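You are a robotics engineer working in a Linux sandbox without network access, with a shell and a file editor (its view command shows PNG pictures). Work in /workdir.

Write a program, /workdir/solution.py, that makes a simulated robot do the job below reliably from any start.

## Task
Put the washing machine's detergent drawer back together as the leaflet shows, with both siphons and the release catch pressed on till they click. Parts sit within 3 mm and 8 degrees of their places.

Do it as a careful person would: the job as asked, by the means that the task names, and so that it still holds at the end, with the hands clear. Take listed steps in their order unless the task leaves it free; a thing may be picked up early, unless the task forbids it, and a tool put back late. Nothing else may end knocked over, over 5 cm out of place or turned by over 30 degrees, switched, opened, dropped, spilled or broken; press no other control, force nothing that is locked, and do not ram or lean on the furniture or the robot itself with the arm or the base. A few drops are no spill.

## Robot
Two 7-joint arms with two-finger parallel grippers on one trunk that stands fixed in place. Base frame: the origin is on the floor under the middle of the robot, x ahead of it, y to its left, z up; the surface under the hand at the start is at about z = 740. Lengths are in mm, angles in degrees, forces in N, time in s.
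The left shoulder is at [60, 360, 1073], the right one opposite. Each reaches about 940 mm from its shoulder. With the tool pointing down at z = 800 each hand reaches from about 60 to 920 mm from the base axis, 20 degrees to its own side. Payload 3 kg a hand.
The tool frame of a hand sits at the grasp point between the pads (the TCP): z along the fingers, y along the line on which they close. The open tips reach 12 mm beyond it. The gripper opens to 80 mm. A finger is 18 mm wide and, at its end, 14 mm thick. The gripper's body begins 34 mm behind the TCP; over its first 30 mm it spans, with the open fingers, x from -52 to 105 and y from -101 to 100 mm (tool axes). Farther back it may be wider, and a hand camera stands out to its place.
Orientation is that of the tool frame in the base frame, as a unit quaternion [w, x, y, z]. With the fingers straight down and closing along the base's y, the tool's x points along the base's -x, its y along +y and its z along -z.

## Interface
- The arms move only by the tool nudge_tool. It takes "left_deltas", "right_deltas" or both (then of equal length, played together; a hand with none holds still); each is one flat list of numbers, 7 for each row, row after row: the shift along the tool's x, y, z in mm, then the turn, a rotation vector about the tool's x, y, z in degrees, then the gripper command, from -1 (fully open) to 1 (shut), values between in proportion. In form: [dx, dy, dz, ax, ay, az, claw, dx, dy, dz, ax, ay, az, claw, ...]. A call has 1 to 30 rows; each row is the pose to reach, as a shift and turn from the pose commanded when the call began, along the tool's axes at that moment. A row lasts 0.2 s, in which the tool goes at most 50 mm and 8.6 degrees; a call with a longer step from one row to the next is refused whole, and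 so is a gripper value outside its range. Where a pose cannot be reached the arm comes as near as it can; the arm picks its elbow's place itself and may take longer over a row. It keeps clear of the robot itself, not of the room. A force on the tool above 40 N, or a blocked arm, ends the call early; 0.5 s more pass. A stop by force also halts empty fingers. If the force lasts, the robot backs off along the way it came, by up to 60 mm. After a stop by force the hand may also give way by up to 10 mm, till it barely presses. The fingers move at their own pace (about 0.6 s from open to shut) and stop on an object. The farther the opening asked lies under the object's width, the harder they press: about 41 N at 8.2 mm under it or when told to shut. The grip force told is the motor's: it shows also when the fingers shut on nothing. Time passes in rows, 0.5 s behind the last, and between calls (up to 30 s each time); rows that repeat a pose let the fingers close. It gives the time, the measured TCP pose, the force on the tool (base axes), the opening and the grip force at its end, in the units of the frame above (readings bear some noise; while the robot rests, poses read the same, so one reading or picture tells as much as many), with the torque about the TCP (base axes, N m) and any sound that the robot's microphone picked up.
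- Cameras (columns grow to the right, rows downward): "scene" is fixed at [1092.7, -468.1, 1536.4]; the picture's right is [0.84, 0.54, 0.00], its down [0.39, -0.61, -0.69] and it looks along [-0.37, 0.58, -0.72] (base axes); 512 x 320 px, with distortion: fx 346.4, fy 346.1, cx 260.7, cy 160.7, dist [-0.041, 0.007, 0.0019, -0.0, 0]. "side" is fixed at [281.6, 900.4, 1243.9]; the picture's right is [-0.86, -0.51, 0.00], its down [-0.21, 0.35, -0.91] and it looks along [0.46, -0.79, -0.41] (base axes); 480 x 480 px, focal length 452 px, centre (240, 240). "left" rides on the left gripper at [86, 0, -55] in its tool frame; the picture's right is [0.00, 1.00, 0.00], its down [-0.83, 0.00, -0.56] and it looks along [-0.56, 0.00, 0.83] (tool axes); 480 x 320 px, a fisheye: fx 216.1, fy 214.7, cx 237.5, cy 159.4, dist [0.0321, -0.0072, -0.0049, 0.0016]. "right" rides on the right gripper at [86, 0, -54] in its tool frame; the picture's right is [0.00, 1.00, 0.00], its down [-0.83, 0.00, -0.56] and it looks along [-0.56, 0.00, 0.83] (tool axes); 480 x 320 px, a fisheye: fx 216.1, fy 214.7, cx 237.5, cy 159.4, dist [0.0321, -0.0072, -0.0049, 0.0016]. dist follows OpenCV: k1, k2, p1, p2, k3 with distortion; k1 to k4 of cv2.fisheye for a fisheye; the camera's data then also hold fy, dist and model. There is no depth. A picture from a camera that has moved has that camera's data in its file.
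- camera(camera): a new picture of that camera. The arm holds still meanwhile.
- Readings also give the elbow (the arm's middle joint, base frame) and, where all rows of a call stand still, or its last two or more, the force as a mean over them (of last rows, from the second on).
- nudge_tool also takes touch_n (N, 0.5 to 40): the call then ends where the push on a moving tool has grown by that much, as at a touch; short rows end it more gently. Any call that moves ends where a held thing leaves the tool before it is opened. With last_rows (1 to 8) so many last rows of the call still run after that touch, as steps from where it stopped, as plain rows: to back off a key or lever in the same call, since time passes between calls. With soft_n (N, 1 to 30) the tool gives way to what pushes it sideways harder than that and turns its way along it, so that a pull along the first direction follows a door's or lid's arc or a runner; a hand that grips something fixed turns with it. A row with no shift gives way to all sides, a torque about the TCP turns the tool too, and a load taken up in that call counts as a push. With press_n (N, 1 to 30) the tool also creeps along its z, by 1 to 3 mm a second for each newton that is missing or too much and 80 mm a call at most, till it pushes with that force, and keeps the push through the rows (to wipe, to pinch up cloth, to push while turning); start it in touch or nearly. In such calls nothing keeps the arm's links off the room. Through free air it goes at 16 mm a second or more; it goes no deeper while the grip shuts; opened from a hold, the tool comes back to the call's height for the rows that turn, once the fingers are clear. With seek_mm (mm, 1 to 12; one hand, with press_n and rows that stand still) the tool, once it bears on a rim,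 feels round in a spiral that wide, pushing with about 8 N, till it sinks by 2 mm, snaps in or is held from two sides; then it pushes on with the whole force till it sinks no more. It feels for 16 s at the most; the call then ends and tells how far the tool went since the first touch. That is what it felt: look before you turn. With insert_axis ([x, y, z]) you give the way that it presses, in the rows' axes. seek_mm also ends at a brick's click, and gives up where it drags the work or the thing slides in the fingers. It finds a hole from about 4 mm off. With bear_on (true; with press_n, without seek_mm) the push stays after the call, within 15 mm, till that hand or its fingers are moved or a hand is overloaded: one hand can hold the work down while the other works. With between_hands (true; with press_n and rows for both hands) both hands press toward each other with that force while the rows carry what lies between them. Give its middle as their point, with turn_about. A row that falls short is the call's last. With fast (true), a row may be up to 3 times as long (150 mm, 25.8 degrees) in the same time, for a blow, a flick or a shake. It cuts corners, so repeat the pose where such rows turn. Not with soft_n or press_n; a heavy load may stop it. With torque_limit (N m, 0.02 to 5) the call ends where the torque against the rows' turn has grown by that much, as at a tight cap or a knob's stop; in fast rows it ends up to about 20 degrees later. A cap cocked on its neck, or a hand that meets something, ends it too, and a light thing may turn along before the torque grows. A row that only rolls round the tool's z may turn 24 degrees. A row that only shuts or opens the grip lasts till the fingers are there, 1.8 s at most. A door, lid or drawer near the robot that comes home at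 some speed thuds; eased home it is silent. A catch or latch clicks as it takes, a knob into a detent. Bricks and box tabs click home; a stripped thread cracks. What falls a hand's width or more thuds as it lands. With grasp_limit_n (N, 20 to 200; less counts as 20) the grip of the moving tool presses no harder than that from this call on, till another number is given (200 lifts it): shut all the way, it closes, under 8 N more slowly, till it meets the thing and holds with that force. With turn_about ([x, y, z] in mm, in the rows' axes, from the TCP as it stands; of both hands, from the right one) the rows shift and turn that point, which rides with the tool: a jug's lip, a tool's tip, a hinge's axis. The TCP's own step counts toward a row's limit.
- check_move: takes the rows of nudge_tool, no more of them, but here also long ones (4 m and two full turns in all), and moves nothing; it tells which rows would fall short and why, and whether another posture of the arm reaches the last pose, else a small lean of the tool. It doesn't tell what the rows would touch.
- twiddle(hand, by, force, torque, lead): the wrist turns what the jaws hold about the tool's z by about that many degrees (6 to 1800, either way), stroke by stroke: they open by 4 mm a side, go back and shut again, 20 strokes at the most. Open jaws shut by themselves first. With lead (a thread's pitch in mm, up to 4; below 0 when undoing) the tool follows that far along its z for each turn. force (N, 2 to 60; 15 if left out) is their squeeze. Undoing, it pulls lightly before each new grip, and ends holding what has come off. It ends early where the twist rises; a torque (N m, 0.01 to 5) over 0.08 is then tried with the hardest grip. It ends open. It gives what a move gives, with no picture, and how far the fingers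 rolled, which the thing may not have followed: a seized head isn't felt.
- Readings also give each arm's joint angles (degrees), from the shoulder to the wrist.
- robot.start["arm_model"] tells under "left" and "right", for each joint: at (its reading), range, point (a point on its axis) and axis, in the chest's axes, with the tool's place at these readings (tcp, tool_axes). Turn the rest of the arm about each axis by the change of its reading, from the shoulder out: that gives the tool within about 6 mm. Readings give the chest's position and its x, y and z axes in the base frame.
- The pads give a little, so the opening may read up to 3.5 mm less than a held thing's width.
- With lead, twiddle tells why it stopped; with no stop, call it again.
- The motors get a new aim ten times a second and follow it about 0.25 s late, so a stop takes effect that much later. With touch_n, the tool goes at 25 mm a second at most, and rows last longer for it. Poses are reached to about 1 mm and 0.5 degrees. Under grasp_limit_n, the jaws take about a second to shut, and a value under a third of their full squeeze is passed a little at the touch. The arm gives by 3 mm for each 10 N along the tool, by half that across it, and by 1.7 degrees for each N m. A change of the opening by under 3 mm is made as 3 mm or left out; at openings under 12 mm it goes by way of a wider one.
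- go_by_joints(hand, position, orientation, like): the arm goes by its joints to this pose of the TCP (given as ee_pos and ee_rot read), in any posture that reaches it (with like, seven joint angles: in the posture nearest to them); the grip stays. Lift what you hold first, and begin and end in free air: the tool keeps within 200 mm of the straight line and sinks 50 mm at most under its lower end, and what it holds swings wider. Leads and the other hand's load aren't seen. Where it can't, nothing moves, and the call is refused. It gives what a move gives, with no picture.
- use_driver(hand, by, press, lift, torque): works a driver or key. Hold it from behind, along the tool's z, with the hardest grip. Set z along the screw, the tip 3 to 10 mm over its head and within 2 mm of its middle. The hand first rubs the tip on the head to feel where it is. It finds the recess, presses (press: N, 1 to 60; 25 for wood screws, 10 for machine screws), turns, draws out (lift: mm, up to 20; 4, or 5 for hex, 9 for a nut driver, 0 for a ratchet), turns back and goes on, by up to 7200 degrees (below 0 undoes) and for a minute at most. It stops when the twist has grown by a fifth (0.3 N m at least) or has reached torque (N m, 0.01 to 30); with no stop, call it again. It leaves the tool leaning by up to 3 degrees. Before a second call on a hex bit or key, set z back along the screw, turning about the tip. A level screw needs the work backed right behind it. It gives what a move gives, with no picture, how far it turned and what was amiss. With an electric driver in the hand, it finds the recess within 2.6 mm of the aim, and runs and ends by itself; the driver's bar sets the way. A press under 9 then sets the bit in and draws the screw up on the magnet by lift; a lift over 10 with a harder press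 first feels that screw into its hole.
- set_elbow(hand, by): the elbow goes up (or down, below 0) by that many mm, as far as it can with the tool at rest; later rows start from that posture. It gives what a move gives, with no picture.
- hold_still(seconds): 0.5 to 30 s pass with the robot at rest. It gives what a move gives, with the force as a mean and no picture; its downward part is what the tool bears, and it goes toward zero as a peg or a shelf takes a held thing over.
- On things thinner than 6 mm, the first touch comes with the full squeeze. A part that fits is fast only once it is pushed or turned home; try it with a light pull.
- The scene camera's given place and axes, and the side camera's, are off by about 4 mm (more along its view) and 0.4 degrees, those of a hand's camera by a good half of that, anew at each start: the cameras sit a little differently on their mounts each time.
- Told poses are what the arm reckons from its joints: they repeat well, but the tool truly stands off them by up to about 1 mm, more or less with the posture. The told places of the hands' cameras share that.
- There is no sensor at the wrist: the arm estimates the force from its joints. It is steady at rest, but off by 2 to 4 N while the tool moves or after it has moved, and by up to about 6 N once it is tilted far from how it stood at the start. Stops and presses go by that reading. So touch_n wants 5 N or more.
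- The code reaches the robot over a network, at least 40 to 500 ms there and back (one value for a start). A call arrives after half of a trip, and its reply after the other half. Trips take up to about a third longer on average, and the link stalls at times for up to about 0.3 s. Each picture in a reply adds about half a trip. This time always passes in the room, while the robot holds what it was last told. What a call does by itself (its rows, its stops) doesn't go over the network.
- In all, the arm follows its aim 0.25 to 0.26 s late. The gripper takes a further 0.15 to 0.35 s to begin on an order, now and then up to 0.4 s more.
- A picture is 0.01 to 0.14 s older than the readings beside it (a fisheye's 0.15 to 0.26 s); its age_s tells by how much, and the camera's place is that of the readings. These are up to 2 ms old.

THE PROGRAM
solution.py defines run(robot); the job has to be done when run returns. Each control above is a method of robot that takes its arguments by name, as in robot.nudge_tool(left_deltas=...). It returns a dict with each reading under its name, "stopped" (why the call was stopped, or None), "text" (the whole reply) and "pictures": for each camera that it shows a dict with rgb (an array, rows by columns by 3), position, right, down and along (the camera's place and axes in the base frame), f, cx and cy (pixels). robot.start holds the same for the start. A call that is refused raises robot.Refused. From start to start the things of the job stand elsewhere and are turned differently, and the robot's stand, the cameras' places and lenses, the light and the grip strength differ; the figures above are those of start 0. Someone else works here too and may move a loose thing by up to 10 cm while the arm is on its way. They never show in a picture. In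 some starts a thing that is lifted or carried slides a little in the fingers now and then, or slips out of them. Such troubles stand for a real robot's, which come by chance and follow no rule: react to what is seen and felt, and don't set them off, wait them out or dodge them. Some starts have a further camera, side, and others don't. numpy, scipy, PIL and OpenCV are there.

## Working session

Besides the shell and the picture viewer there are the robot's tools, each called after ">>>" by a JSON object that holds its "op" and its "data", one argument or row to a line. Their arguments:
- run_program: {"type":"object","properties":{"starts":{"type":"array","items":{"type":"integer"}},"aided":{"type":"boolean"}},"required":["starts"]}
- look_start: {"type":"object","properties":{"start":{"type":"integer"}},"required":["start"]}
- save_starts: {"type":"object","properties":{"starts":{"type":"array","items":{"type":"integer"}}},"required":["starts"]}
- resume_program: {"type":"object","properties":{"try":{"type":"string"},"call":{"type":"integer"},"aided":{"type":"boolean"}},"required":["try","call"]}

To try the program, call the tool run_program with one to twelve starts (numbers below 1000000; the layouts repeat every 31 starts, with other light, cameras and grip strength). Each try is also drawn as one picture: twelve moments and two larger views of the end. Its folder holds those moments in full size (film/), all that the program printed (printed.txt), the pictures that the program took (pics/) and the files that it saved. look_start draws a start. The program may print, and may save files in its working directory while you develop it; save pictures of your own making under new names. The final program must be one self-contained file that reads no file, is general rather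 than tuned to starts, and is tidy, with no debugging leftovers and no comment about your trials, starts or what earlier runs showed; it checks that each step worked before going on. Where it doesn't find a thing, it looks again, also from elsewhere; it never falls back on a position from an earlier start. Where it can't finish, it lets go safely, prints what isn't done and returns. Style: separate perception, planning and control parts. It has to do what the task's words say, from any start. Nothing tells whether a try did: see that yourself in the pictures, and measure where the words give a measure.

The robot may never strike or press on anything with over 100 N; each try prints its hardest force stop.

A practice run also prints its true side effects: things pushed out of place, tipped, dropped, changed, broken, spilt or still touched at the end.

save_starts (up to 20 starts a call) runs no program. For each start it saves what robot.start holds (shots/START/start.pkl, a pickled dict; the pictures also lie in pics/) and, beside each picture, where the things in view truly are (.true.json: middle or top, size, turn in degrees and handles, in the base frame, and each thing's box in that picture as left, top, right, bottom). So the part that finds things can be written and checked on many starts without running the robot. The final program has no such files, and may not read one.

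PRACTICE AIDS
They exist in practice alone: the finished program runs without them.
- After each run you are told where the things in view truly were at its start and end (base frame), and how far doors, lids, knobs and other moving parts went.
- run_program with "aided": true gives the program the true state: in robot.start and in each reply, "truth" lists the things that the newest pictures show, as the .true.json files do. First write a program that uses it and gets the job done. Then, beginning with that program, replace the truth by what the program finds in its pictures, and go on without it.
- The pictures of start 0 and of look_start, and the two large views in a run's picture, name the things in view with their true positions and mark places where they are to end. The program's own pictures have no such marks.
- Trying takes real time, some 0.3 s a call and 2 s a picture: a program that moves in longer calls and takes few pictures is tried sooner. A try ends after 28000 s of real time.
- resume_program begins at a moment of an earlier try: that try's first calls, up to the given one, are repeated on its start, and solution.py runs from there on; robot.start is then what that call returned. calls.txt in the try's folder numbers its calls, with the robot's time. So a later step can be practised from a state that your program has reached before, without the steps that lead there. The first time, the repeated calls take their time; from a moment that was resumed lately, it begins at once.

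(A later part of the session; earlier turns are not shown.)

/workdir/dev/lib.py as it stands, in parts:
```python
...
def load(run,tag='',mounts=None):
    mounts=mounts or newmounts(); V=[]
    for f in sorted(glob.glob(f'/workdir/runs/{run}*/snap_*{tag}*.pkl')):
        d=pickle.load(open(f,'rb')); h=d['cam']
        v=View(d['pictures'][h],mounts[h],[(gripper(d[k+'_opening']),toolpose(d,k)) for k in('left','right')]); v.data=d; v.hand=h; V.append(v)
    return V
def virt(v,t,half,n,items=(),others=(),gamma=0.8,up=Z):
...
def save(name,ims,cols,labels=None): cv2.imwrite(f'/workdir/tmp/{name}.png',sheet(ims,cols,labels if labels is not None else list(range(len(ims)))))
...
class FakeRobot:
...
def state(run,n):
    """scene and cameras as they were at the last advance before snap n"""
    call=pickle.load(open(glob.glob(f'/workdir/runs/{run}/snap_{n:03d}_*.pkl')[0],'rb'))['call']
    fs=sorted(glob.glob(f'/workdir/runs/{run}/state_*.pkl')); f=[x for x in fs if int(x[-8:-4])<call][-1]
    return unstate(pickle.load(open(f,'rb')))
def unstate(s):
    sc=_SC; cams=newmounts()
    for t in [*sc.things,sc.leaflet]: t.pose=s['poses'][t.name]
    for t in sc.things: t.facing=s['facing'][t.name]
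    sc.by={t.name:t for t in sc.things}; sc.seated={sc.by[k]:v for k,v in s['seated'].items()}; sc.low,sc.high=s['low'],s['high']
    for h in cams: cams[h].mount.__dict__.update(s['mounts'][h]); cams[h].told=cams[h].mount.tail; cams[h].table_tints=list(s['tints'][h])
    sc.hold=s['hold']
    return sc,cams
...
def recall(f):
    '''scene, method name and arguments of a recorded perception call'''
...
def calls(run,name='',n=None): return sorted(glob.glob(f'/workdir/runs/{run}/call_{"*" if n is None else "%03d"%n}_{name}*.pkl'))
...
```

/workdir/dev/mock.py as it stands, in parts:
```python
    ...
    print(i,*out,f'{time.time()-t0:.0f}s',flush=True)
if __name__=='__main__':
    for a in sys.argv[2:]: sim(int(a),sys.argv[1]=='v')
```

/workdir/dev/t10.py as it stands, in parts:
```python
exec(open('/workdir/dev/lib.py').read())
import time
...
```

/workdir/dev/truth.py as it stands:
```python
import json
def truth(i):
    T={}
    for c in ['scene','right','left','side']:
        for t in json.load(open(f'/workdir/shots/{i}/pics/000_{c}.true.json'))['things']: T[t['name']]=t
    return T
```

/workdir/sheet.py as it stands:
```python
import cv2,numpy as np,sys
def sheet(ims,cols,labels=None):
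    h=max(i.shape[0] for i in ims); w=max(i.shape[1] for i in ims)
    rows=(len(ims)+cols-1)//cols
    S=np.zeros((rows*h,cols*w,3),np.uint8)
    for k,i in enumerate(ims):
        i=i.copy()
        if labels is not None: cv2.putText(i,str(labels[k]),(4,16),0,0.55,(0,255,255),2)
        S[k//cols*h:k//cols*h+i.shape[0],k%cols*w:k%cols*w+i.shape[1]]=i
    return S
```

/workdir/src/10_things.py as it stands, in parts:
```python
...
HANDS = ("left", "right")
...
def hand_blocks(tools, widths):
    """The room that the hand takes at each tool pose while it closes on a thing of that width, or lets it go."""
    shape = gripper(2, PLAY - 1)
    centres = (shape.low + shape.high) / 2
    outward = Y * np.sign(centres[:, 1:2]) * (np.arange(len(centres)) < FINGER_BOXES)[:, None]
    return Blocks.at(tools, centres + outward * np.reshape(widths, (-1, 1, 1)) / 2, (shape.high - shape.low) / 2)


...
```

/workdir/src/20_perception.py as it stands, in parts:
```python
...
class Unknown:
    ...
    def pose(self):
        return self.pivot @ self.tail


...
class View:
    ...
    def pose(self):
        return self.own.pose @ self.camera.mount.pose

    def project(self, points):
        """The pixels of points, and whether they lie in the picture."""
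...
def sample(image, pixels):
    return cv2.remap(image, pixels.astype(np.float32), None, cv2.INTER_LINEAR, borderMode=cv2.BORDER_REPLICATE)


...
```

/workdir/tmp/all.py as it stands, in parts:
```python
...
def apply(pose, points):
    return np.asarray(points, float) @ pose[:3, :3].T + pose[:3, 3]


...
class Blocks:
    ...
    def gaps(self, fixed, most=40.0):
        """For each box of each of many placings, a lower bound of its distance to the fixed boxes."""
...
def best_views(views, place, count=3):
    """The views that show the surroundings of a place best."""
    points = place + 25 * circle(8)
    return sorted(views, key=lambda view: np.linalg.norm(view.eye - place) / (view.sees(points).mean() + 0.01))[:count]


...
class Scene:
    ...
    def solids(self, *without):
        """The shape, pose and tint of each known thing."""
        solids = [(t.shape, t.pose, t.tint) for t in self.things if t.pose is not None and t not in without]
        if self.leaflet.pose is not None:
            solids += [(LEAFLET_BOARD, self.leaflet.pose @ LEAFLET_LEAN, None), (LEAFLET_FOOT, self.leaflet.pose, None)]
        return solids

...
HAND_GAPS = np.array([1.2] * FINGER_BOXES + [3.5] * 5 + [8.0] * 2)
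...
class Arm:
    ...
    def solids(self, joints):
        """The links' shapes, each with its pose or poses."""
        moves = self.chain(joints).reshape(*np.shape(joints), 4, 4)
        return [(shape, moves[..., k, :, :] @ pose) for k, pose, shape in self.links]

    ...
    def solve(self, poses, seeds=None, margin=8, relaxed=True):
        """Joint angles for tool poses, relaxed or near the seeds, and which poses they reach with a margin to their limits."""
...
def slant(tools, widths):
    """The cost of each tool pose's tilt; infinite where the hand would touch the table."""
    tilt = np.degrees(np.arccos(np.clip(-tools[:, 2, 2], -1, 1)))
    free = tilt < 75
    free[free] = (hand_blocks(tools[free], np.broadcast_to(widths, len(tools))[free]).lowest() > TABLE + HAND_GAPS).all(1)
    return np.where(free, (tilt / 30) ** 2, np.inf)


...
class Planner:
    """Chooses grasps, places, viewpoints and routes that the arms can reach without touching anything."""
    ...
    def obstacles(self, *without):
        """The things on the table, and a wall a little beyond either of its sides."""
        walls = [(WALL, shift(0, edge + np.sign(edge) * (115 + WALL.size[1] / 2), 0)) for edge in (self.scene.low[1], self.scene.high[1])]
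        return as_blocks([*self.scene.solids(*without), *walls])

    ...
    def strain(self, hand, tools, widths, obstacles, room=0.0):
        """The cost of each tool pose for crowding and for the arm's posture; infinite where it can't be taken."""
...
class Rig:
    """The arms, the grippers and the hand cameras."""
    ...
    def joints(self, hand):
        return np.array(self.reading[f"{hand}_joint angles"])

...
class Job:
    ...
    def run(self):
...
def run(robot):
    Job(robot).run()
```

>>> {"op": "run_program", "data": {
  "starts": [62,63,64,65,66,67,68,69,70,71,72,73],
  "aided": true
}}

```text
start 62: the program ran to its end; ended at 763 s after 493 calls; force stops 0; side effects: none; picture: runs/014_start62/film.png
truly, at the start (base frame, mm): detergent drawer shell middle [635.0, 102.0, 760.0], turned 53.0 degrees; liquid gate middle [793.0, -187.0, 774.0], turned -87.0 degrees; fluff sieve middle [797.0, -256.0, 774.0], turned -87.0 degrees; tab basket middle [735.0, -95.0, 767.0], turned -4.0 degrees; siphon cover middle [852.0, 434.0, 750.0], turned 12.0 degrees; front panel middle [660.0, 330.0, 773.0], turned -123.0 degrees; blue siphon middle [873.0, 58.0, 749.0], turned -135.0 degrees; green siphon middle [670.0, -240.0, 749.0], turned 70.0 degrees; release catch middle [658.0, -181.0, 751.0], turned -128.0 degrees; slotted block middle [795.0, -221.0, 750.0], turned -87.0 degrees
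truly, at the end (base frame, mm): detergent drawer shell middle [519.0, -5.0, 760.0], turned 68.0 degrees; liquid gate middle [567.0, -18.0, 772.0], turned 68.0 degrees; fluff sieve middle [507.0, 98.0, 772.0], turned 68.0 degrees; tab basket middle [446.0, -56.0, 771.0], turned 68.0 degrees; siphon cover middle [510.0, -27.0, 784.0], turned -112.0 degrees; front panel middle [469.0, -125.0, 774.0], turned 68.0 degrees; blue siphon middle [493.0, -68.0, 759.0], turned -136.0 degrees; green siphon middle [527.0, 16.0, 759.0], turned 46.0 degrees; release catch middle [556.0, 88.0, 779.0], turned -112.0 degrees
Setback: there is no clear way for the left hand.
Setback: there is no clear way for the left hand.
The drawer is put together.

start 63: the program ran to its end; ended at 778 s after 513 calls; force stops 0; side effects: none; picture: runs/014_start63/film.png
truly, at the start (base frame, mm): detergent drawer shell middle [540.0, -203.0, 760.0], turned -79.0 degrees; liquid gate middle [817.0, -219.0, 774.0], turned -79.0 degrees; fluff sieve middle [830.0, -288.0, 774.0], turned -79.0 degrees; tab basket middle [583.0, -527.0, 767.0], turned 99.0 degrees; siphon cover middle [793.0, 231.0, 750.0], turned 173.0 degrees; front panel middle [512.0, 266.0, 773.0], turned 71.0 degrees; blue siphon middle [643.0, 171.0, 749.0], turned -166.0 degrees; green siphon middle [764.0, 107.0, 749.0], turned 77.0 degrees; release catch middle [725.0, -166.0, 751.0], turned -122.0 degrees; slotted block middle [823.0, -253.0, 750.0], turned -79.0 degrees
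truly, at the end (base frame, mm): detergent drawer shell middle [480.0, -132.0, 760.0], turned -95.0 degrees; liquid gate middle [430.0, -134.0, 772.0], turned 85.0 degrees; fluff sieve middle [520.0, -226.0, 773.0], turned -95.0 degrees; tab basket middle [536.0, -61.0, 771.0], turned 86.0 degrees; siphon cover middle [482.0, -109.0, 784.0], turned -95.0 degrees; front panel middle [491.0, -2.0, 774.0], turned -95.0 degrees; blue siphon middle [485.0, -64.0, 759.0], turned 84.0 degrees; green siphon middle [478.0, -154.0, 759.0], turned 85.0 degrees; release catch middle [471.0, -231.0, 779.0], turned -95.0 degrees
The drawer is put together.

start 64: the program ran to its end; ended at 188 s after 114 calls; force stops 0; side effects: none; picture: runs/014_start64/film.png
truly, at the start (base frame, mm): detergent drawer shell middle [740.0, 71.0, 760.0], turned 170.0 degrees; liquid gate middle [803.0, -88.0, 774.0], turned -81.0 degrees; fluff sieve middle [814.0, -157.0, 774.0], turned -81.0 degrees; tab basket middle [650.0, -374.0, 767.0], turned -113.0 degrees; siphon cover middle [756.0, 360.0, 750.0], turned -99.0 degrees; front panel middle [529.0, 434.0, 773.0], turned -105.0 degrees; blue siphon middle [873.0, 255.0, 749.0], turned 58.0 degrees; green siphon middle [609.0, -195.0, 749.0], turned 61.0 degrees; release catch middle [540.0, -15.0, 751.0], turned 79.0 degrees; slotted block middle [808.0, -123.0, 750.0], turned -81.0 degrees
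truly, at the end (base frame, mm): detergent drawer shell middle [525.0, 139.0, 760.0], turned 170.0 degrees; liquid gate middle [803.0, -88.0, 774.0], turned -81.0 degrees; fluff sieve middle [814.0, -157.0, 774.0], turned -81.0 degrees; tab basket middle [650.0, -374.0, 767.0], turned -113.0 degrees; siphon cover middle [756.0, 360.0, 750.0], turned -99.0 degrees; front panel middle [529.0, 434.0, 773.0], turned -105.0 degrees; blue siphon middle [931.0, 340.0, 749.0], turned -41.0 degrees; green siphon middle [609.0, -195.0, 749.0], turned 61.0 degrees; release catch middle [540.0, -15.0, 751.0], turned 79.0 degrees
Setback: the blue siphon is not where it was.
Setback: the blue siphon slipped out of the fingers.
Setback: no hand can take the blue siphon to its place.
Setback: no hand can take the blue siphon to its place.
Setback: no hand can take the blue siphon to its place.
Setback: no hand can take the blue siphon to its place.
Setback: no hand can take the blue siphon to its place.
Setback: no hand can take the blue siphon to its place.
Setback: no hand can take the blue siphon to its place.
Setback: no hand can take the blue siphon to its place.
Setback: no hand can take the blue siphon to its place.
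Setback: no hand can take the blue siphon to its place.
Setback: no hand can take the blue siphon to its place.
Setback: no hand can take the blue siphon to its place.
Not fitted: blue siphon, green siphon, cover, release catch, sieve, gate, basket, front panel.

start 65: the program ran to its end; ended at 750 s after 443 calls; force stops 0; side effects: none; picture: runs/014_start65/film.png
truly, at the start (base frame, mm): detergent drawer shell middle [736.0, 7.0, 760.0], turned 45.0 degrees; liquid gate middle [777.0, -277.0, 774.0], turned -74.0 degrees; fluff sieve middle [797.0, -344.0, 774.0], turned -74.0 degrees; tab basket middle [567.0, -270.0, 767.0], turned -141.0 degrees; siphon cover middle [828.0, 292.0, 750.0], turned 21.0 degrees; front panel middle [693.0, 455.0, 773.0], turned 155.0 degrees; blue siphon middle [673.0, 260.0, 749.0], turned 6.0 degrees; green siphon middle [682.0, -379.0, 749.0], turned 4.0 degrees; release catch middle [839.0, -182.0, 751.0], turned 12.0 degrees; slotted block middle [787.0, -310.0, 750.0], turned -74.0 degrees
truly, at the end (base frame, mm): detergent drawer shell middle [522.0, 18.0, 760.0], turned 89.0 degrees; liquid gate middle [570.0, 23.0, 773.0], turned -91.0 degrees; fluff sieve middle [474.0, 110.0, 773.0], turned 89.0 degrees; tab basket middle [471.0, -56.0, 771.0], turned 89.0 degrees; siphon cover middle [521.0, -5.0, 784.0], turned 89.0 degrees; front panel middle [520.0, -112.0, 774.0], turned 89.0 degrees; blue siphon middle [521.0, -49.0, 759.0], turned 44.0 degrees; green siphon middle [522.0, 41.0, 759.0], turned -91.0 degrees; release catch middle [523.0, 118.0, 779.0], turned 90.0 degrees
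Setback: the shell is not where it was.
The drawer is put together.

start 66: the program ran to its end; ended at 691 s after 447 calls; force stops 0; side effects: none; picture: runs/014_start66/film.png
truly, at the start (base frame, mm): detergent drawer shell middle [633.0, 205.0, 760.0], turned 47.0 degrees; liquid gate middle [737.0, -111.0, 774.0], turned -113.0 degrees; fluff sieve middle [709.0, -176.0, 774.0], turned -113.0 degrees; tab basket middle [637.0, -11.0, 767.0], turned -117.0 degrees; siphon cover middle [842.0, 338.0, 750.0], turned 82.0 degrees; front panel middle [611.0, 539.0, 773.0], turned -62.0 degrees; blue siphon middle [695.0, 449.0, 749.0], turned -152.0 degrees; green siphon middle [785.0, 18.0, 749.0], turned -21.0 degrees; release catch middle [829.0, -58.0, 751.0], turned 67.0 degrees; slotted block middle [723.0, -143.0, 750.0], turned -113.0 degrees
truly, at the end (base frame, mm): detergent drawer shell middle [463.0, 55.0, 760.0], turned 92.0 degrees; liquid gate middle [513.0, 62.0, 772.0], turned -88.0 degrees; fluff sieve middle [411.0, 143.0, 772.0], turned 92.0 degrees; tab basket middle [418.0, -23.0, 771.0], turned 92.0 degrees; siphon cover middle [464.0, 32.0, 784.0], turned 92.0 degrees; front panel middle [469.0, -76.0, 774.0], turned 92.0 degrees; blue siphon middle [466.0, -13.0, 759.0], turned 160.0 degrees; green siphon middle [463.0, 77.0, 759.0], turned 63.0 degrees; release catch middle [460.0, 154.0, 779.0], turned 92.0 degrees
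The drawer is put together.

start 67: the program ran to its end; ended at 708 s after 520 calls; force stops 0; side effects: none; picture: runs/014_start67/film.png
truly, at the start (base frame, mm): detergent drawer shell middle [613.0, 23.0, 760.0], turned -15.0 degrees; liquid gate middle [818.0, -261.0, 774.0], turned -82.0 degrees; fluff sieve middle [827.0, -331.0, 774.0], turned -82.0 degrees; tab basket middle [727.0, -178.0, 767.0], turned -59.0 degrees; siphon cover middle [710.0, 234.0, 750.0], turned 163.0 degrees; front panel middle [579.0, 390.0, 773.0], turned -20.0 degrees; blue siphon middle [828.0, 88.0, 749.0], turned 151.0 degrees; green siphon middle [871.0, -116.0, 749.0], turned -18.0 degrees; release catch middle [814.0, -181.0, 751.0], turned -48.0 degrees; slotted block middle [823.0, -296.0, 750.0], turned -82.0 degrees
truly, at the end (base frame, mm): detergent drawer shell middle [537.0, 4.0, 760.0], turned -45.0 degrees; liquid gate middle [507.0, -34.0, 772.0], turned -45.0 degrees; fluff sieve middle [636.0, -26.0, 772.0], turned -45.0 degrees; tab basket middle [519.0, 92.0, 771.0], turned -45.0 degrees; siphon cover middle [521.0, 20.0, 784.0], turned 135.0 degrees; front panel middle [446.0, 97.0, 774.0], turned -45.0 degrees; blue siphon middle [489.0, 52.0, 759.0], turned -24.0 degrees; green siphon middle [553.0, -12.0, 759.0], turned -45.0 degrees; release catch middle [607.0, -67.0, 779.0], turned -45.0 degrees
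Setback: the blue siphon is not where it was.
The drawer is put together.

start 68: the program ran to its end; ended at 472 s after 311 calls; force stops 0; side effects: none; picture: runs/014_start68/film.png
truly, at the start (base frame, mm): detergent drawer shell middle [733.0, 9.0, 760.0], turned -89.0 degrees; liquid gate middle [851.0, -228.0, 774.0], turned -124.0 degrees; fluff sieve middle [812.0, -286.0, 774.0], turned -124.0 degrees; tab basket middle [726.0, -477.0, 767.0], turned -8.0 degrees; siphon cover middle [801.0, 248.0, 750.0], turned -175.0 degrees; front panel middle [553.0, 341.0, 773.0], turned 75.0 degrees; blue siphon middle [869.0, 65.0, 749.0], turned 155.0 degrees; green siphon middle [563.0, -59.0, 749.0], turned 119.0 degrees; release catch middle [672.0, -246.0, 751.0], turned -43.0 degrees; slotted block middle [832.0, -257.0, 750.0], turned -124.0 degrees
truly, at the end (base frame, mm): detergent drawer shell middle [528.0, 101.0, 760.0], turned -169.0 degrees; liquid gate middle [851.0, -228.0, 774.0], turned -124.0 degrees; fluff sieve middle [812.0, -286.0, 774.0], turned -124.0 degrees; tab basket middle [726.0, -477.0, 767.0], turned -8.0 degrees; siphon cover middle [550.0, 106.0, 784.0], turned -169.0 degrees; front panel middle [553.0, 341.0, 773.0], turned 75.0 degrees; blue siphon middle [594.0, 114.0, 759.0], turned 79.0 degrees; green siphon middle [506.0, 97.0, 759.0], turned -12.0 degrees; release catch middle [672.0, -246.0, 751.0], turned -43.0 degrees
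Setback: the shell slipped out of the fingers.
Setback: the blue siphon slipped out of the fingers.
Setback: no hand can take the release catch to its place.
Setback: no hand can take the release catch to its place.
Setback: no hand can take the release catch to its place.
Setback: no hand can take the release catch to its place.
Setback: no hand can take the release catch to its place.
Setback: no hand can take the release catch to its place.
Setback: no hand can take the release catch to its place.
Setback: no hand can take the release catch to its place.
Setback: no hand can take the release catch to its place.
Setback: no hand can take the release catch to its place.
Setback: no hand can take the release catch to its place.
Setback: no hand can take the release catch to its place.
Setback: no hand can take the release catch to its place.
Setback: no hand can take the release catch to its place.
Not fitted: release catch, sieve, gate, basket, front panel.

start 69: the program ran to its end; ended at 793 s after 539 calls; force stops 0; side effects: none; picture: runs/014_start69/film.png
truly, at the start (base frame, mm): detergent drawer shell middle [605.0, 23.0, 760.0], turned 145.0 degrees; liquid gate middle [781.0, -328.0, 774.0], turned -78.0 degrees; fluff sieve middle [795.0, -397.0, 774.0], turned -78.0 degrees; tab basket middle [593.0, -284.0, 767.0], turned -61.0 degrees; siphon cover middle [731.0, 408.0, 750.0], turned 110.0 degrees; front panel middle [539.0, 310.0, 773.0], turned 51.0 degrees; blue siphon middle [793.0, 125.0, 749.0], turned 166.0 degrees; green siphon middle [903.0, -418.0, 749.0], turned -124.0 degrees; release catch middle [867.0, -40.0, 751.0], turned 46.0 degrees; slotted block middle [788.0, -363.0, 750.0], turned -78.0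 degrees
truly, at the end (base frame, mm): detergent drawer shell middle [527.0, 60.0, 760.0], turned 175.0 degrees; liquid gate middle [525.0, 109.0, 772.0], turned -4.0 degrees; fluff sieve middle [432.0, 18.0, 772.0], turned -5.0 degrees; tab basket middle [599.0, 4.0, 771.0], turned -5.0 degrees; siphon cover middle [549.0, 58.0, 784.0], turned -4.0 degrees; front panel middle [657.0, 49.0, 774.0], turned 175.0 degrees; blue siphon middle [594.0, 54.0, 759.0], turned -116.0 degrees; green siphon middle [505.0, 62.0, 759.0], turned 163.0 degrees; release catch middle [427.0, 68.0, 779.0], turned 176.0 degrees
Setback: the green siphon slipped out of the fingers.
The drawer is put together.

start 70: the program ran to its end; ended at 220 s after 143 calls; force stops 0; side effects: none; picture: runs/014_start70/film.png
truly, at the start (base frame, mm): detergent drawer shell middle [720.0, -57.0, 760.0], turned -180.0 degrees; liquid gate middle [739.0, -277.0, 774.0], turned -96.0 degrees; fluff sieve middle [732.0, -347.0, 774.0], turned -96.0 degrees; tab basket middle [818.0, -475.0, 767.0], turned -170.0 degrees; siphon cover middle [817.0, 353.0, 750.0], turned -62.0 degrees; front panel middle [753.0, 143.0, 773.0], turned 159.0 degrees; blue siphon middle [627.0, 127.0, 749.0], turned -80.0 degrees; green siphon middle [850.0, 89.0, 749.0], turned 138.0 degrees; release catch middle [880.0, -285.0, 751.0], turned -75.0 degrees; slotted block middle [736.0, -312.0, 750.0], turned -96.0 degrees
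truly, at the end (base frame, mm): detergent drawer shell middle [541.0, -114.0, 760.0], turned -105.0 degrees; liquid gate middle [739.0, -277.0, 774.0], turned -96.0 degrees; fluff sieve middle [732.0, -347.0, 774.0], turned -96.0 degrees; tab basket middle [818.0, -475.0, 767.0], turned -170.0 degrees; siphon cover middle [817.0, 353.0, 750.0], turned -62.0 degrees; front panel middle [753.0, 143.0, 773.0], turned 159.0 degrees; blue siphon middle [559.0, -48.0, 759.0], turned 97.0 degrees; green siphon middle [850.0, 89.0, 749.0], turned 138.0 degrees; release catch middle [880.0, -285.0, 751.0], turned -75.0 degrees
Setback: the shell is not where it was.
Setback: no hand can take the green siphon to its place.
Setback: no hand can take the green siphon to its place.
Setback: no hand can take the green siphon to its place.
Setback: no hand can take the green siphon to its place.
Setback: no hand can take the green siphon to its place.
Setback: no hand can take the green siphon to its place.
Setback: no hand can take the green siphon to its place.
Setback: no hand can take the green siphon to its place.
Setback: no hand can take the green siphon to its place.
Setback: no hand can take the green siphon to its place.
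Setback: no hand can take the green siphon to its place.
Setback: no hand can take the green siphon to its place.
Setback: no hand can take the green siphon to its place.
Setback: no hand can take the green siphon to its place.
Not fitted: green siphon, cover, release catch, sieve, gate, basket, front panel.

start 71: the program ran to its end; ended at 194 s after 130 calls; force stops 0; side effects: none; picture: runs/014_start71/film.png
truly, at the start (base frame, mm): detergent drawer shell middle [696.0, 2.0, 760.0], turned 171.0 degrees; liquid gate middle [823.0, -169.0, 774.0], turned -126.0 degrees; fluff sieve middle [781.0, -225.0, 774.0], turned -126.0 degrees; tab basket middle [692.0, -341.0, 767.0], turned -64.0 degrees; siphon cover middle [807.0, 326.0, 750.0], turned 65.0 degrees; front panel middle [811.0, 160.0, 773.0], turned 96.0 degrees; blue siphon middle [680.0, 240.0, 749.0], turned -43.0 degrees; green siphon middle [864.0, 11.0, 749.0], turned -53.0 degrees; release catch middle [642.0, -144.0, 751.0], turned 92.0 degrees; slotted block middle [802.0, -197.0, 750.0], turned -126.0 degrees
truly, at the end (base frame, mm): detergent drawer shell middle [526.0, 22.0, 760.0], turned -159.0 degrees; liquid gate middle [823.0, -169.0, 774.0], turned -126.0 degrees; fluff sieve middle [781.0, -225.0, 774.0], turned -126.0 degrees; tab basket middle [692.0, -341.0, 767.0], turned -64.0 degrees; siphon cover middle [807.0, 326.0, 750.0], turned 65.0 degrees; front panel middle [811.0, 160.0, 773.0], turned 96.0 degrees; blue siphon middle [589.0, 46.0, 759.0], turned 21.0 degrees; green siphon middle [864.0, 11.0, 749.0], turned -53.0 degrees; release catch middle [642.0, -144.0, 751.0], turned 92.0 degrees
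Setback: no hand can take the green siphon to its place.
Setback: no hand can take the green siphon to its place.
Setback: no hand can take the green siphon to its place.
Setback: no hand can take the green siphon to its place.
Setback: no hand can take the green siphon to its place.
Setback: no hand can take the green siphon to its place.
Setback: no hand can take the green siphon to its place.
Setback: no hand can take the green siphon to its place.
Setback: no hand can take the green siphon to its place.
Setback: no hand can take the green siphon to its place.
Setback: no hand can take the green siphon to its place.
Setback: no hand can take the green siphon to its place.
Setback: no hand can take the green siphon to its place.
Setback: no hand can take the green siphon to its place.
Not fitted: green siphon, cover, release catch, sieve, gate, basket, front panel.

start 72: the program ran to its end; ended at 673 s after 481 calls; force stops 0; side effects: none; picture: runs/014_start72/film.png
truly, at the start (base frame, mm): detergent drawer shell middle [676.0, -80.0, 760.0], turned -116.0 degrees; liquid gate middle [714.0, -276.0, 774.0], turned -98.0 degrees; fluff sieve middle [704.0, -345.0, 774.0], turned -98.0 degrees; tab basket middle [697.0, -511.0, 767.0], turned -120.0 degrees; siphon cover middle [800.0, 409.0, 750.0], turned 23.0 degrees; front panel middle [532.0, 224.0, 773.0], turned 147.0 degrees; blue siphon middle [765.0, 193.0, 749.0], turned -115.0 degrees; green siphon middle [729.0, -420.0, 749.0], turned -47.0 degrees; release catch middle [791.0, -337.0, 751.0], turned -106.0 degrees; slotted block middle [709.0, -310.0, 750.0], turned -98.0 degrees
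truly, at the end (base frame, mm): detergent drawer shell middle [564.0, -95.0, 760.0], turned -116.0 degrees; liquid gate middle [517.0, -79.0, 772.0], turned 64.0 degrees; fluff sieve middle [569.0, -198.0, 772.0], turned -116.0 degrees; tab basket middle [642.0, -47.0, 771.0], turned 64.0 degrees; siphon cover middle [574.0, -73.0, 784.0], turned 64.0 degrees; front panel middle [620.0, 23.0, 774.0], turned -116.0 degrees; blue siphon middle [593.0, -34.0, 759.0], turned 64.0 degrees; release catch middle [520.0, -184.0, 779.0], turned 64.0 degrees; slotted block middle [709.0, -310.0, 750.0], turned -98.0 degrees
The drawer is put together.

start 73: the program ran to its end; ended at 475 s after 291 calls; force stops 0; side effects: none; picture: runs/014_start73/film.png
truly, at the start (base frame, mm): detergent drawer shell middle [797.0, -75.0, 760.0], turned 171.0 degrees; liquid gate middle [767.0, -230.0, 774.0], turned -81.0 degrees; fluff sieve middle [778.0, -299.0, 774.0], turned -81.0 degrees; tab basket middle [595.0, -163.0, 767.0], turned -145.0 degrees; siphon cover middle [656.0, 179.0, 750.0], turned -64.0 degrees; front panel middle [833.0, 295.0, 773.0], turned -138.0 degrees; blue siphon middle [585.0, 301.0, 749.0], turned -144.0 degrees; green siphon middle [667.0, -397.0, 749.0], turned 14.0 degrees; release catch middle [775.0, -383.0, 751.0], turned 165.0 degrees; slotted block middle [772.0, -264.0, 750.0], turned -81.0 degrees
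truly, at the end (base frame, mm): detergent drawer shell middle [520.0, 35.0, 760.0], turned 95.0 degrees; liquid gate middle [766.0, -227.0, 774.0], turned -81.0 degrees; fluff sieve middle [763.0, -270.0, 759.0], turned -81.0 degrees; tab basket middle [595.0, -163.0, 767.0], turned -145.0 degrees; siphon cover middle [522.0, 11.0, 784.0], turned -85.0 degrees; front panel middle [833.0, 295.0, 773.0], turned -138.0 degrees; blue siphon middle [526.0, -33.0, 759.0], turned -39.0 degrees; green siphon middle [518.0, 57.0, 759.0], turned -99.0 degrees; release catch middle [510.0, 134.0, 779.0], turned -84.0 degrees
Setback: the sieve slipped out of the fingers.
Setback: no hand can take the sieve to its place.
Setback: no hand can take the sieve to its place.
Setback: no hand can take the sieve to its place.
Setback: no hand can take the sieve to its place.
Setback: no hand can take the sieve to its place.
Setback: no hand can take the sieve to its place.
Setback: no hand can take the sieve to its place.
Setback: no hand can take the sieve to its place.
Setback: no hand can take the sieve to its place.
Setback: no hand can take the sieve to its place.
Setback: no hand can take the sieve to its place.
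Setback: no hand can take the sieve to its place.
Setback: no hand can take the sieve to its place.
Not fitted: sieve, gate, basket, front panel.
```

```bash
cd /workdir && for s in 64 68 69 73; do echo "#### $s"; grep -B7 "SETBACK.*slipped" runs/014_start$s/log.txt | sed 's/  */ /g; s/ q \[[^]]*\]//; s/{.like[^}]*}//' | cut -c1-200; grep -A12 "SETBACK.*slipped" runs/014_start$s/log.txt | grep "locate" | cut -c1-220; done
```

```text
#### 64
 [98] snap 23 left
-- track (blue siphon v23) -> True (<0 c0.00 e0.52> <0 c0.00 e0.09>) [924.7 348.5 749.2 y-125.6 t89.9] err [0.28 1.72 0.17] tilt 88 0.1s
 [99] t=160.7 nudge l n=2 [913.5, 339.3, 756.4] F [0.7, 1.3, 2.1] o 57.5
 [100] t=162.6 nudge l n=3 [913.4, 339.3, 756.2] F [0.8, 1.3, 2.1] o 28.5
-- choose_place (Hold(left blue siphon w29)) -> ([432.8 -172.6 749.5 y60.0 t90.0] False) 2.5s
== put_down ([432.8 -172.6 749.5 y60.0 t90.0])
 [101] t=166.6 nudge l n=6 [913.7, 339.7, 849.1] F [1.5, 0.9, 0.0] o 0.0 stopped in row 6 (left hand): the held thing left the tool; the commanded pose is now the measured one
!! SETBACK the blue siphon slipped out of the fingers
-- locate (blue siphon (v24 v25) 160) -> True (<232 c0.70 e0.70>) [941.3 351.3 749.1 y-129.4 t90.0] err [0.41 0.66 0.06] tilt 88 0.4s
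#### 68
 [52] t=75.6 nudge l n=10 {'touch_n': 12} [732.6, 31.8, 775.6] F [0.4, 2.0, -0.8] o 31.5
 [53] snap 11 left
-- track (shell v11) -> True (<21886 c0.78 e0.62> <21886 c0.78 e0.62>) [732.9 3.4 739.2 y-88.8 t0.1] err [-0.18 0.34 -0.84] tilt 0 0.2s
 [54] t=77.5 nudge l n=3 [732.5, 31.7, 775.8] F [1.2, 0.7, -0.3] o 2.9
-- choose_place (Hold(left shell w3)) -> ([500.0 100.0 739.2 y-178.8 t0.1] False) 0.5s
== put_down ([500.0 100.0 739.2 y-178.8 t0.1])
 [55] t=81.4 nudge l n=28 [626.6, 68.1, 826.7] F [-0.1, 0.1, 0.0] o 0.0 stopped in row 15 (left hand): the held thing left the tool; the commanded pose is now the measured one
!! SETBACK the shell slipped out of the fingers
--
 [118] snap 24 right
-- track (blue siphon v24) -> True (<0 c0.00 e0.55> <-2 c0.00 e0.18> (bore -1 0.99 99.61 -0.07)) [422.8 -153.9 749.8 y-30.3 t90.0] err [-1.72 0.77 0.83] tilt 88 0.1s
 [119] t=186.6 nudge r n=3 [447.8, -168.0, 757.5] F [0.6, 2.8, -0.5] o 17.7
-- choose_place (Hold(right blue siphon w19)) -> ([440.0 -180.0 740.0 y180.0 t0.0] False) 2.2s
== put_down ([440.0 -180.0 740.0 y180.0 t0.0])
 [120] t=190.6 nudge r n=6 [447.2, -168.2, 857.1] F [-0.2, 2.7, -0.8] o 17.7
 [121] t=193.0 go_by r n=0  [447.3, -162.7, 854.9] F [0.0, 1.8, 0.4] o 0.0 stopped (right hand): the held thing left the tool; the commanded pose is now the measured one
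!! SETBACK the blue siphon slipped out of the fingers
-- locate (shell (v12 v13) 160) -> True (<26239 c0.83 e0.39> <26069 c0.83 e0.35>) [623.5 30.4 744.9 y-123.3 t1.2] err [-0.01 -0.24 -4.26] tilt 4 1.0s
-- locate (blue siphon (v25 v26) 160) -> True (<191 c0.60 e0.63>) [476.3 -244.6 749.8 y109.0 t90.0] err [-0.21 -0.49  0.82] tilt 88 0.3s
#### 69
-- track (green siphon v33) -> True (<568 c0.91 e0.80> <569 c0.91 e0.80>) [894.4 -429.8 748.8 y-34.4 t90.0] err [-0.36 0.18 -0.16] tilt 90 0.1s
 [153] t=234.0 nudge r n=2 [900.8, -415.5, 756.9] F [-1.2, 2.0, 0.3] o 56.8
 [154] t=235.0 nudge r n=2 [899.1, -416.0, 755.6] F [-1.0, 1.5, -1.5] o 56.8
 [155] t=236.8 nudge r n=3 [899.1, -415.9, 755.6] F [-1.1, 1.5, -1.5] o 28.6
-- choose_place (Hold(right green siphon w29)) -> ([700.0 -145.5 749.5 y-90.0 t90.0] False) 2.4s
== put_down ([700.0 -145.5 749.5 y-90.0 t90.0])
 [156] t=241.1 nudge r n=6 [898.9, -414.8, 855.7] F [-0.1, 2.4, -0.3] o 0.0 stopped in row 6 (right hand): the held thing left the tool; the commanded pose is now the measured one
!! SETBACK the green siphon slipped out of the fingers
-- locate (green siphon (v34 v35) 160) -> True (<398 c0.89 e0.68>) [891.5 -446.9 749.4 y-122.0 t90.0] err [-1.04  0.55  0.44] tilt 90 0.3s
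#### 73
-- track (sieve v59) -> True (<710 c0.75 e0.52> <717 c0.75 e0.33>) [777.3 -299.5 745.6 y-81.2 t0.1] err [-0.64 -0.5 0.05] tilt 0 0.1s
 [279] t=453.1 nudge r n=2 [777.1, -299.8, 799.3] F [-0.8, -0.2, -0.9] o 39.8
 [280] t=454.9 nudge r n=3 [777.1, -299.7, 799.3] F [-0.6, -0.2, -1.0] o 11.3
-- choose_place (Hold(right sieve w12)) -> ([462.8 120.2 742.1 y95.5 t0.1] True) 0.0s
== insert ([462.8 120.2 742.1 y95.5 t0.1])
 [281] t=456.9 nudge r n=6 [777.5, -300.0, 899.0] F [-0.9, 0.3, -0.9] o 11.3
 [282] t=458.6 go_by r n=0  [763.8, -247.9, 899.7] F [0.3, 1.5, -0.3] o 0.0 heard: thud stopped (right hand): the held thing left the tool; the commanded pose is now the measured one
!! SETBACK the sieve slipped out of the fingers
-- locate (sieve (v60 v61) 160) -> True (<1322 c0.63 e0.24> <1209 c0.33 e0.33>) [777.9 -283.6 742.2 y115.2 t84.7] err [  2.8   12.03 -14.2 ] tilt 69 0.8s
```

```bash
cd /workdir && cat > dev/pl.py <<'E'
exec(open('/workdir/dev/lib.py').read())
import time
def planner(run,k=-1):
    f=sorted(glob.glob(f'/workdir/runs/{run}/state_*.pkl'))[k]; sc,cams=unstate(pickle.load(open(f,'rb')))
    rig=Rig(FakeRobot(int(run.split('start')[1]))); rig.reading=dict(rig.reading); pl=Planner(rig,sc)
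    for h in HANDS: place(rig,h,Planner.PARKING[h],80)
    return pl
def place(rig,h,P,o=None):
    q=rig.arms[h].solve(P[None])[0][0]; x,y,z,w=Rotation.from_matrix(P[:3,:3]).as_quat()
    rig.reading.update({h+'_ee_pos':P[:3,3].copy(),h+'_ee_rot':[w,x,y,z],h+'_joint angles':q})
    if o is not None: rig.reading[h+'_opening']=o
    return q
def plan_view(sc,extra=(),k=0.55):
    im=np.full((int(850*k),int(1400*k),3),255,np.uint8)
    px=lambda p: np.round(np.c_[(700-p[:,1])*k,(1150-p[:,0])*k]).astype(np.int32)
    cv2.rectangle(im,tuple(px(np.array([sc.low]))[0]),tuple(px(np.array([sc.high]))[0]),(200,220,240),-1)
    col={'pale':(120,120,120),'blue':(255,0,0),'green':(0,160,0),'sky':(255,200,100),'orange':(0,120,255),'purple':(160,0,160),'yellow':(0,200,220),'wood':(60,100,140),None:(0,0,0)}
    for s,p,t in [*sc.solids(),*extra]:
        for h in s.hulls: cv2.polylines(im,[cv2.convexHull(px(apply(p,h)))],True,col.get(t,(0,0,255)),1)
    for x in range(400,1101,100): cv2.putText(im,str(x),(0,int((1150-x)*k)),0,.35,(0,0,0))
    return im
def why(pl,th,pose):
    g=th.grasps; ob=pl.obstacles(th); tools=(pose@np.array(th.twins)[:,None]@g.tools).reshape(-1,4,4); w=np.tile(g.widths,th.fold)
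    a=np.isfinite(slant(tools,w)); b=a.copy(); b[a]=(hand_blocks(tools[a],w[a]).gaps(ob)-HAND_GAPS).min(1)>0
    out=f'{len(tools)} slant {a.sum()} free {b.sum()}'
    for h in HANDS:
        if b.any():
            q,r=pl.rig.arms[h].solve(tools[b]); c=pl.strain(h,tools[b],w[b],ob); out+=f' | {h} ik {r.sum()} ok {np.isfinite(c).sum()} min {c.min():.1f}'
    return out
if __name__=='__main__':
    ims=[]
    for r in sys.argv[1:]:
        pl=planner(r); sc=pl.scene; th=next(p for p in sc.parts if p not in sc.seated)
        print(r,th.name,th.middle,'leaflet',sc.leaflet.pose[:2,3],'\n  here',why(pl,th,th.pose),'\n  seat',why(pl,th,sc.shell.pose@th.seat)); ims.append(plan_view(sc))
    save('a',ims,min(2,len(ims)),sys.argv[1:])
E
python dev/pl.py 014_start64 014_start68 014_start70 014_start71 014_start73
```

```text
014_start64 blue siphon [930.85 341.6  748.69] leaflet [939.1  101.62] 
  here 9216 slant 420 free 84 | left ik 0 ok 0 min inf | right ik 0 ok 0 min inf 
  seat 9216 slant 1892 free 272 | left ik 216 ok 216 min 0.1 | right ik 128 ok 128 min 0.1
014_start68 release catch [ 809.67 -288.57  752.15] leaflet [ 928.39 -113.78] 
  here 1152 slant 4 free 0 
  seat 1152 slant 416 free 52 | left ik 42 ok 42 min 0.5 | right ik 44 ok 44 min 0.1
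014_start70 green siphon [849.47  89.32 749.36] leaflet [954.42 -54.83] 
  here 9216 slant 504 free 140 | left ik 0 ok 0 min inf | right ik 0 ok 0 min inf 
  seat 9216 slant 1904 free 270 | left ik 270 ok 270 min 0.1 | right ik 270 ok 270 min 0.1
014_start71 green siphon [864.25   8.72 750.27] leaflet [921.07  97.38] 
  here 9216 slant 612 free 138 | left ik 0 ok 0 min inf | right ik 0 ok 0 min inf 
  seat 9216 slant 1888 free 270 | left ik 198 ok 198 min 0.1 | right ik 214 ok 214 min 0.1
014_start73 sieve [ 765.8  -257.97  744.8 ] leaflet [1002.62  -31.99] 
  here 460 slant 0 free 0 
  seat 460 slant 276 free 172 | left ik 144 ok 144 min 0.1 | right ik 156 ok 156 min 0.1
```

View /workdir/tmp/a.png

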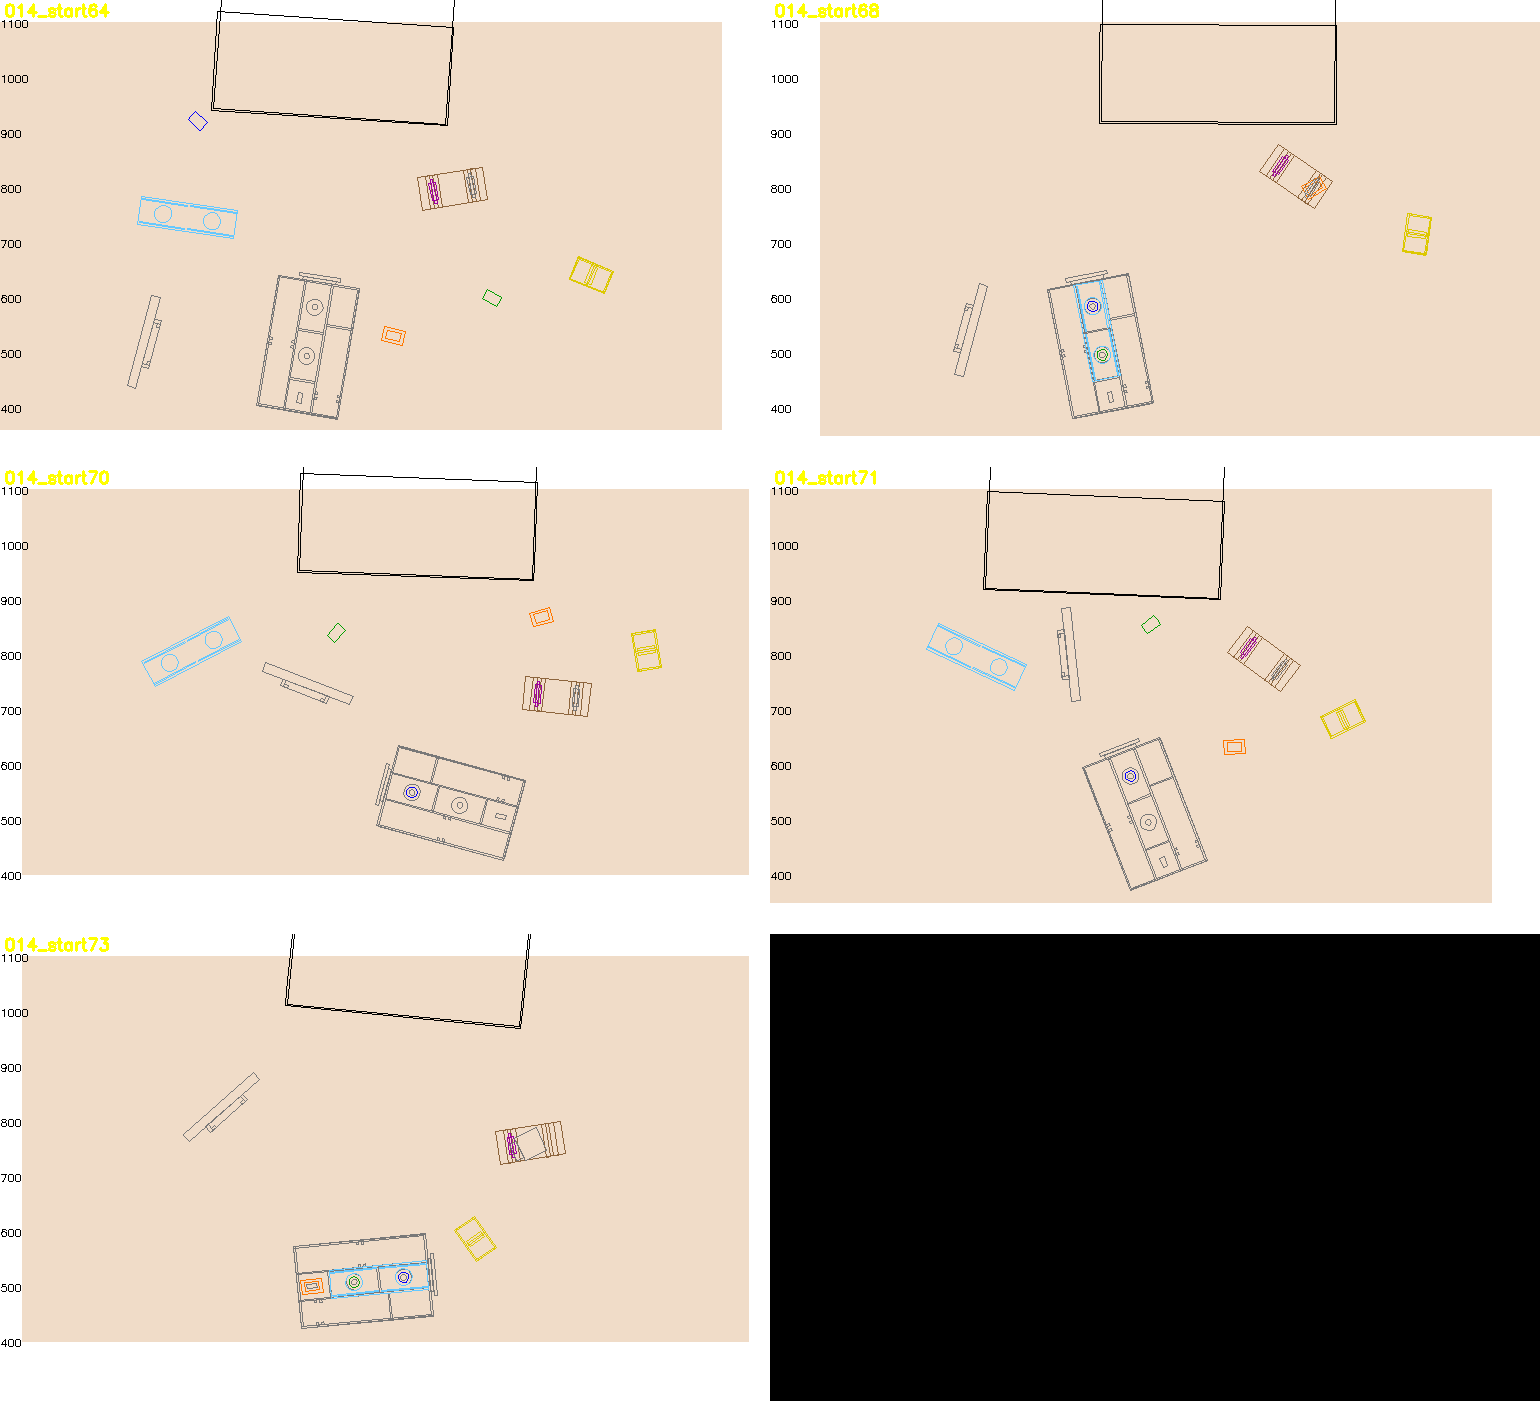

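```bash
cd /workdir && ./lg 014_start68 1 11; grep -n "catch" runs/014_start68/log.txt | head -12 | cut -c1-250; ./lg 014_start73 | grep -A8 "slipped"
```

```text
-- locate (shell (v0 v1 v2 v3 v4 v5 v6 v7 v8 v9)) -> True (<25798 c0.83 e0.58>) [732.6 2.5 741.4 y-89.2 t0.3] err [-0.38 -0.48 1.35] tilt 0
-- locate (cover (v0 v1 v2 v3 v4 v5 v6 v7 v8 v9)) -> True (<4106 c0.81 e0.64>) [800.6 247.7 740.6 y5.2 t0.1] err [-0.46 -0.31 0.6 ] tilt 0
-- locate (block (v0 v1 v2 v3 v4 v5 v6 v7 v8 v9)) -> True (<583 c0.24 e0.07> <1151 c0.47 e0.60>) [829.4 -256.1 739.7 y55.5 t0.0] err [-2.6 0.88 -0.29] tilt 0
-- locate (basket (v0 v1 v2 v3 v4 v5 v6 v7 v8 v9)) -> True (<1939 c0.80 e0.61>) [724.8 -475.7 741.2 y171.0 t0.1] err [-1.14 1.22 1.66] tilt 0
-- locate (gate (v0 v1 v2 v3 v4 v5 v6 v7 v8 v9)) -> True (<596 c0.87 e0.51>) [849.4 -227.1 746.1 y54.0 t0.0] err [-1.55 0.89 0.6 ] tilt 0
-- locate (release catch (v0 v1 v2 v3 v4 v5 v6 v7 v8 v9)) -> True (<-25 c0.37 e0.34> <48 c0.57 e0.32> <50 c0.48 e0.24>) [808.0 -287.6 762.3 y-60.7 t180.0] err [135.97 -41.56 0.3 ] tilt 0
-- locate (blue siphon (v0 v1 v2 v3 v4 v5 v6 v7 v8 v9)) -> True (<174 c0.62 e0.73>) [878.9 59.0 749.5 y-29.4 t90.0] err [-3.19 0.34 0.46] tilt 90
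-- locate (green siphon (v0 v1 v2 v3 v4 v5 v6 v7 v8 v9)) -> True (<459 c0.89 e0.73>) [555.9 -45.3 750.5 y117.3 t90.0] err [-0.37 0.84 1.45] tilt 90
-- locate (front panel (v0 v1 v2 v3 v4 v5 v6 v7 v8 v9)) -> True (<4589 c0.79 e0.43> None None) [552.8 342.3 739.3 y75.0 t0.1] err [-0.58 -0.13 -0.74] tilt 0
-- locate (sieve (v0 v1 v2 v3 v4 v5 v6 v7 v8 v9)) -> True (<208 c0.69 e0.43> <186 c0.49 e0.12> <173 c0.55 e0.28>) [810.2 -284.4 745.9 y53.2 t0.0] err [-1.75 1.59 0.41] tilt 0
mounts [array([ 2.13, 0.37, -1.77]), array([-1.69, 0.89, 0.28])] [array([-0.02, -0.04, 0. , -0.09, 0.23, -0.14]), array([-0.02, 0.04, 0.04, -0.09, 0.03, -0.14])] room [ 360. -720.] [1110. 610.] [928.4 -113.8 742.6 y-0.2 t0.1] shel
52:-- locate (release catch (v0 v1 v2 v3 v4 v5 v6 v7 v8 v9)) -> True (<-25 c0.37 e0.34> <48 c0.57 e0.32> <50 c0.48 e0.24>) [808.0 -287.6 762.3 y-60.7 t180.0] err [135.97 -41.56   0.3 ] tilt 0 2.4s
62: release catch err [137.67 -42.57   1.15] tilt 0
441:== advance (release catch)
442:== pick (release catch)
443:!! SETBACK no hand can take the release catch to its place
444:== advance (release catch)
445:== pick (release catch)
446:!! SETBACK no hand can take the release catch to its place
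447:== advance (release catch)
448:== pick (release catch)
449:!! SETBACK no hand can take the release catch to its place
450:== advance (release catch)
!! SETBACK the sieve slipped out of the fingers
== advance (sieve)
== find (sieve)
-- locate (sieve (v60 v61) 160) -> True (<1322 c0.63 e0.24> <1209 c0.33 e0.33>) [777.9 -283.6 742.2 y115.2 t84.7] err [ 2.8 12.03 -14.2 ] tilt 69
== pick (sieve)
!! SETBACK no hand can take the sieve to its place
== advance (sieve)
== pick (sieve)
!! SETBACK no hand can take the sieve to its place
```

```bash
cd /workdir && cat > dev/t29.py <<'E'
exec(open('/workdir/dev/lib.py').read())
sc,name,args=recall(calls('014_start68','locate')[5]); th,V=args[:2]
p=np.array([672,-246,751.]); ims=[]
for v in best_views(V,p,3):
    ims.append(virt(v,p,70,330,gamma=.9)); px=v.project(p[None,None])[0]; print(v.n,v.hand,sample(v.tints,px)[0,0]-np.median(v.camera.table_tints,0),np.median(v.camera.table_tints,0),sample(v.rgb,px))
    px=v.project(np.array([[[830,-256,746.]]]))[0]; print('  wood',sample(v.tints,px)[0,0]-np.median(v.camera.table_tints,0))
sc,name,args=recall(calls('014_start73','locate')[-1]); p=np.array([763,-270,759.])
for v in args[1]: ims.append(virt(v,p,80,330,gamma=.8))
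save('a',ims,5)
E
python dev/t29.py
```

```text
7 right [ 0.15 -0.62] [ 0.21 -0.34] [[[229 158  56]]]
  wood [ 0.03 -0.33]
6 right [ 0.12 -0.44] [ 0.21 -0.34] [[[249 178  77]]]
  wood [-0.07 -0.02]
8 right [ 0.18 -0.76] [ 0.21 -0.34] [[[243 163  49]]]
  wood [ 0.12 -0.41]
```

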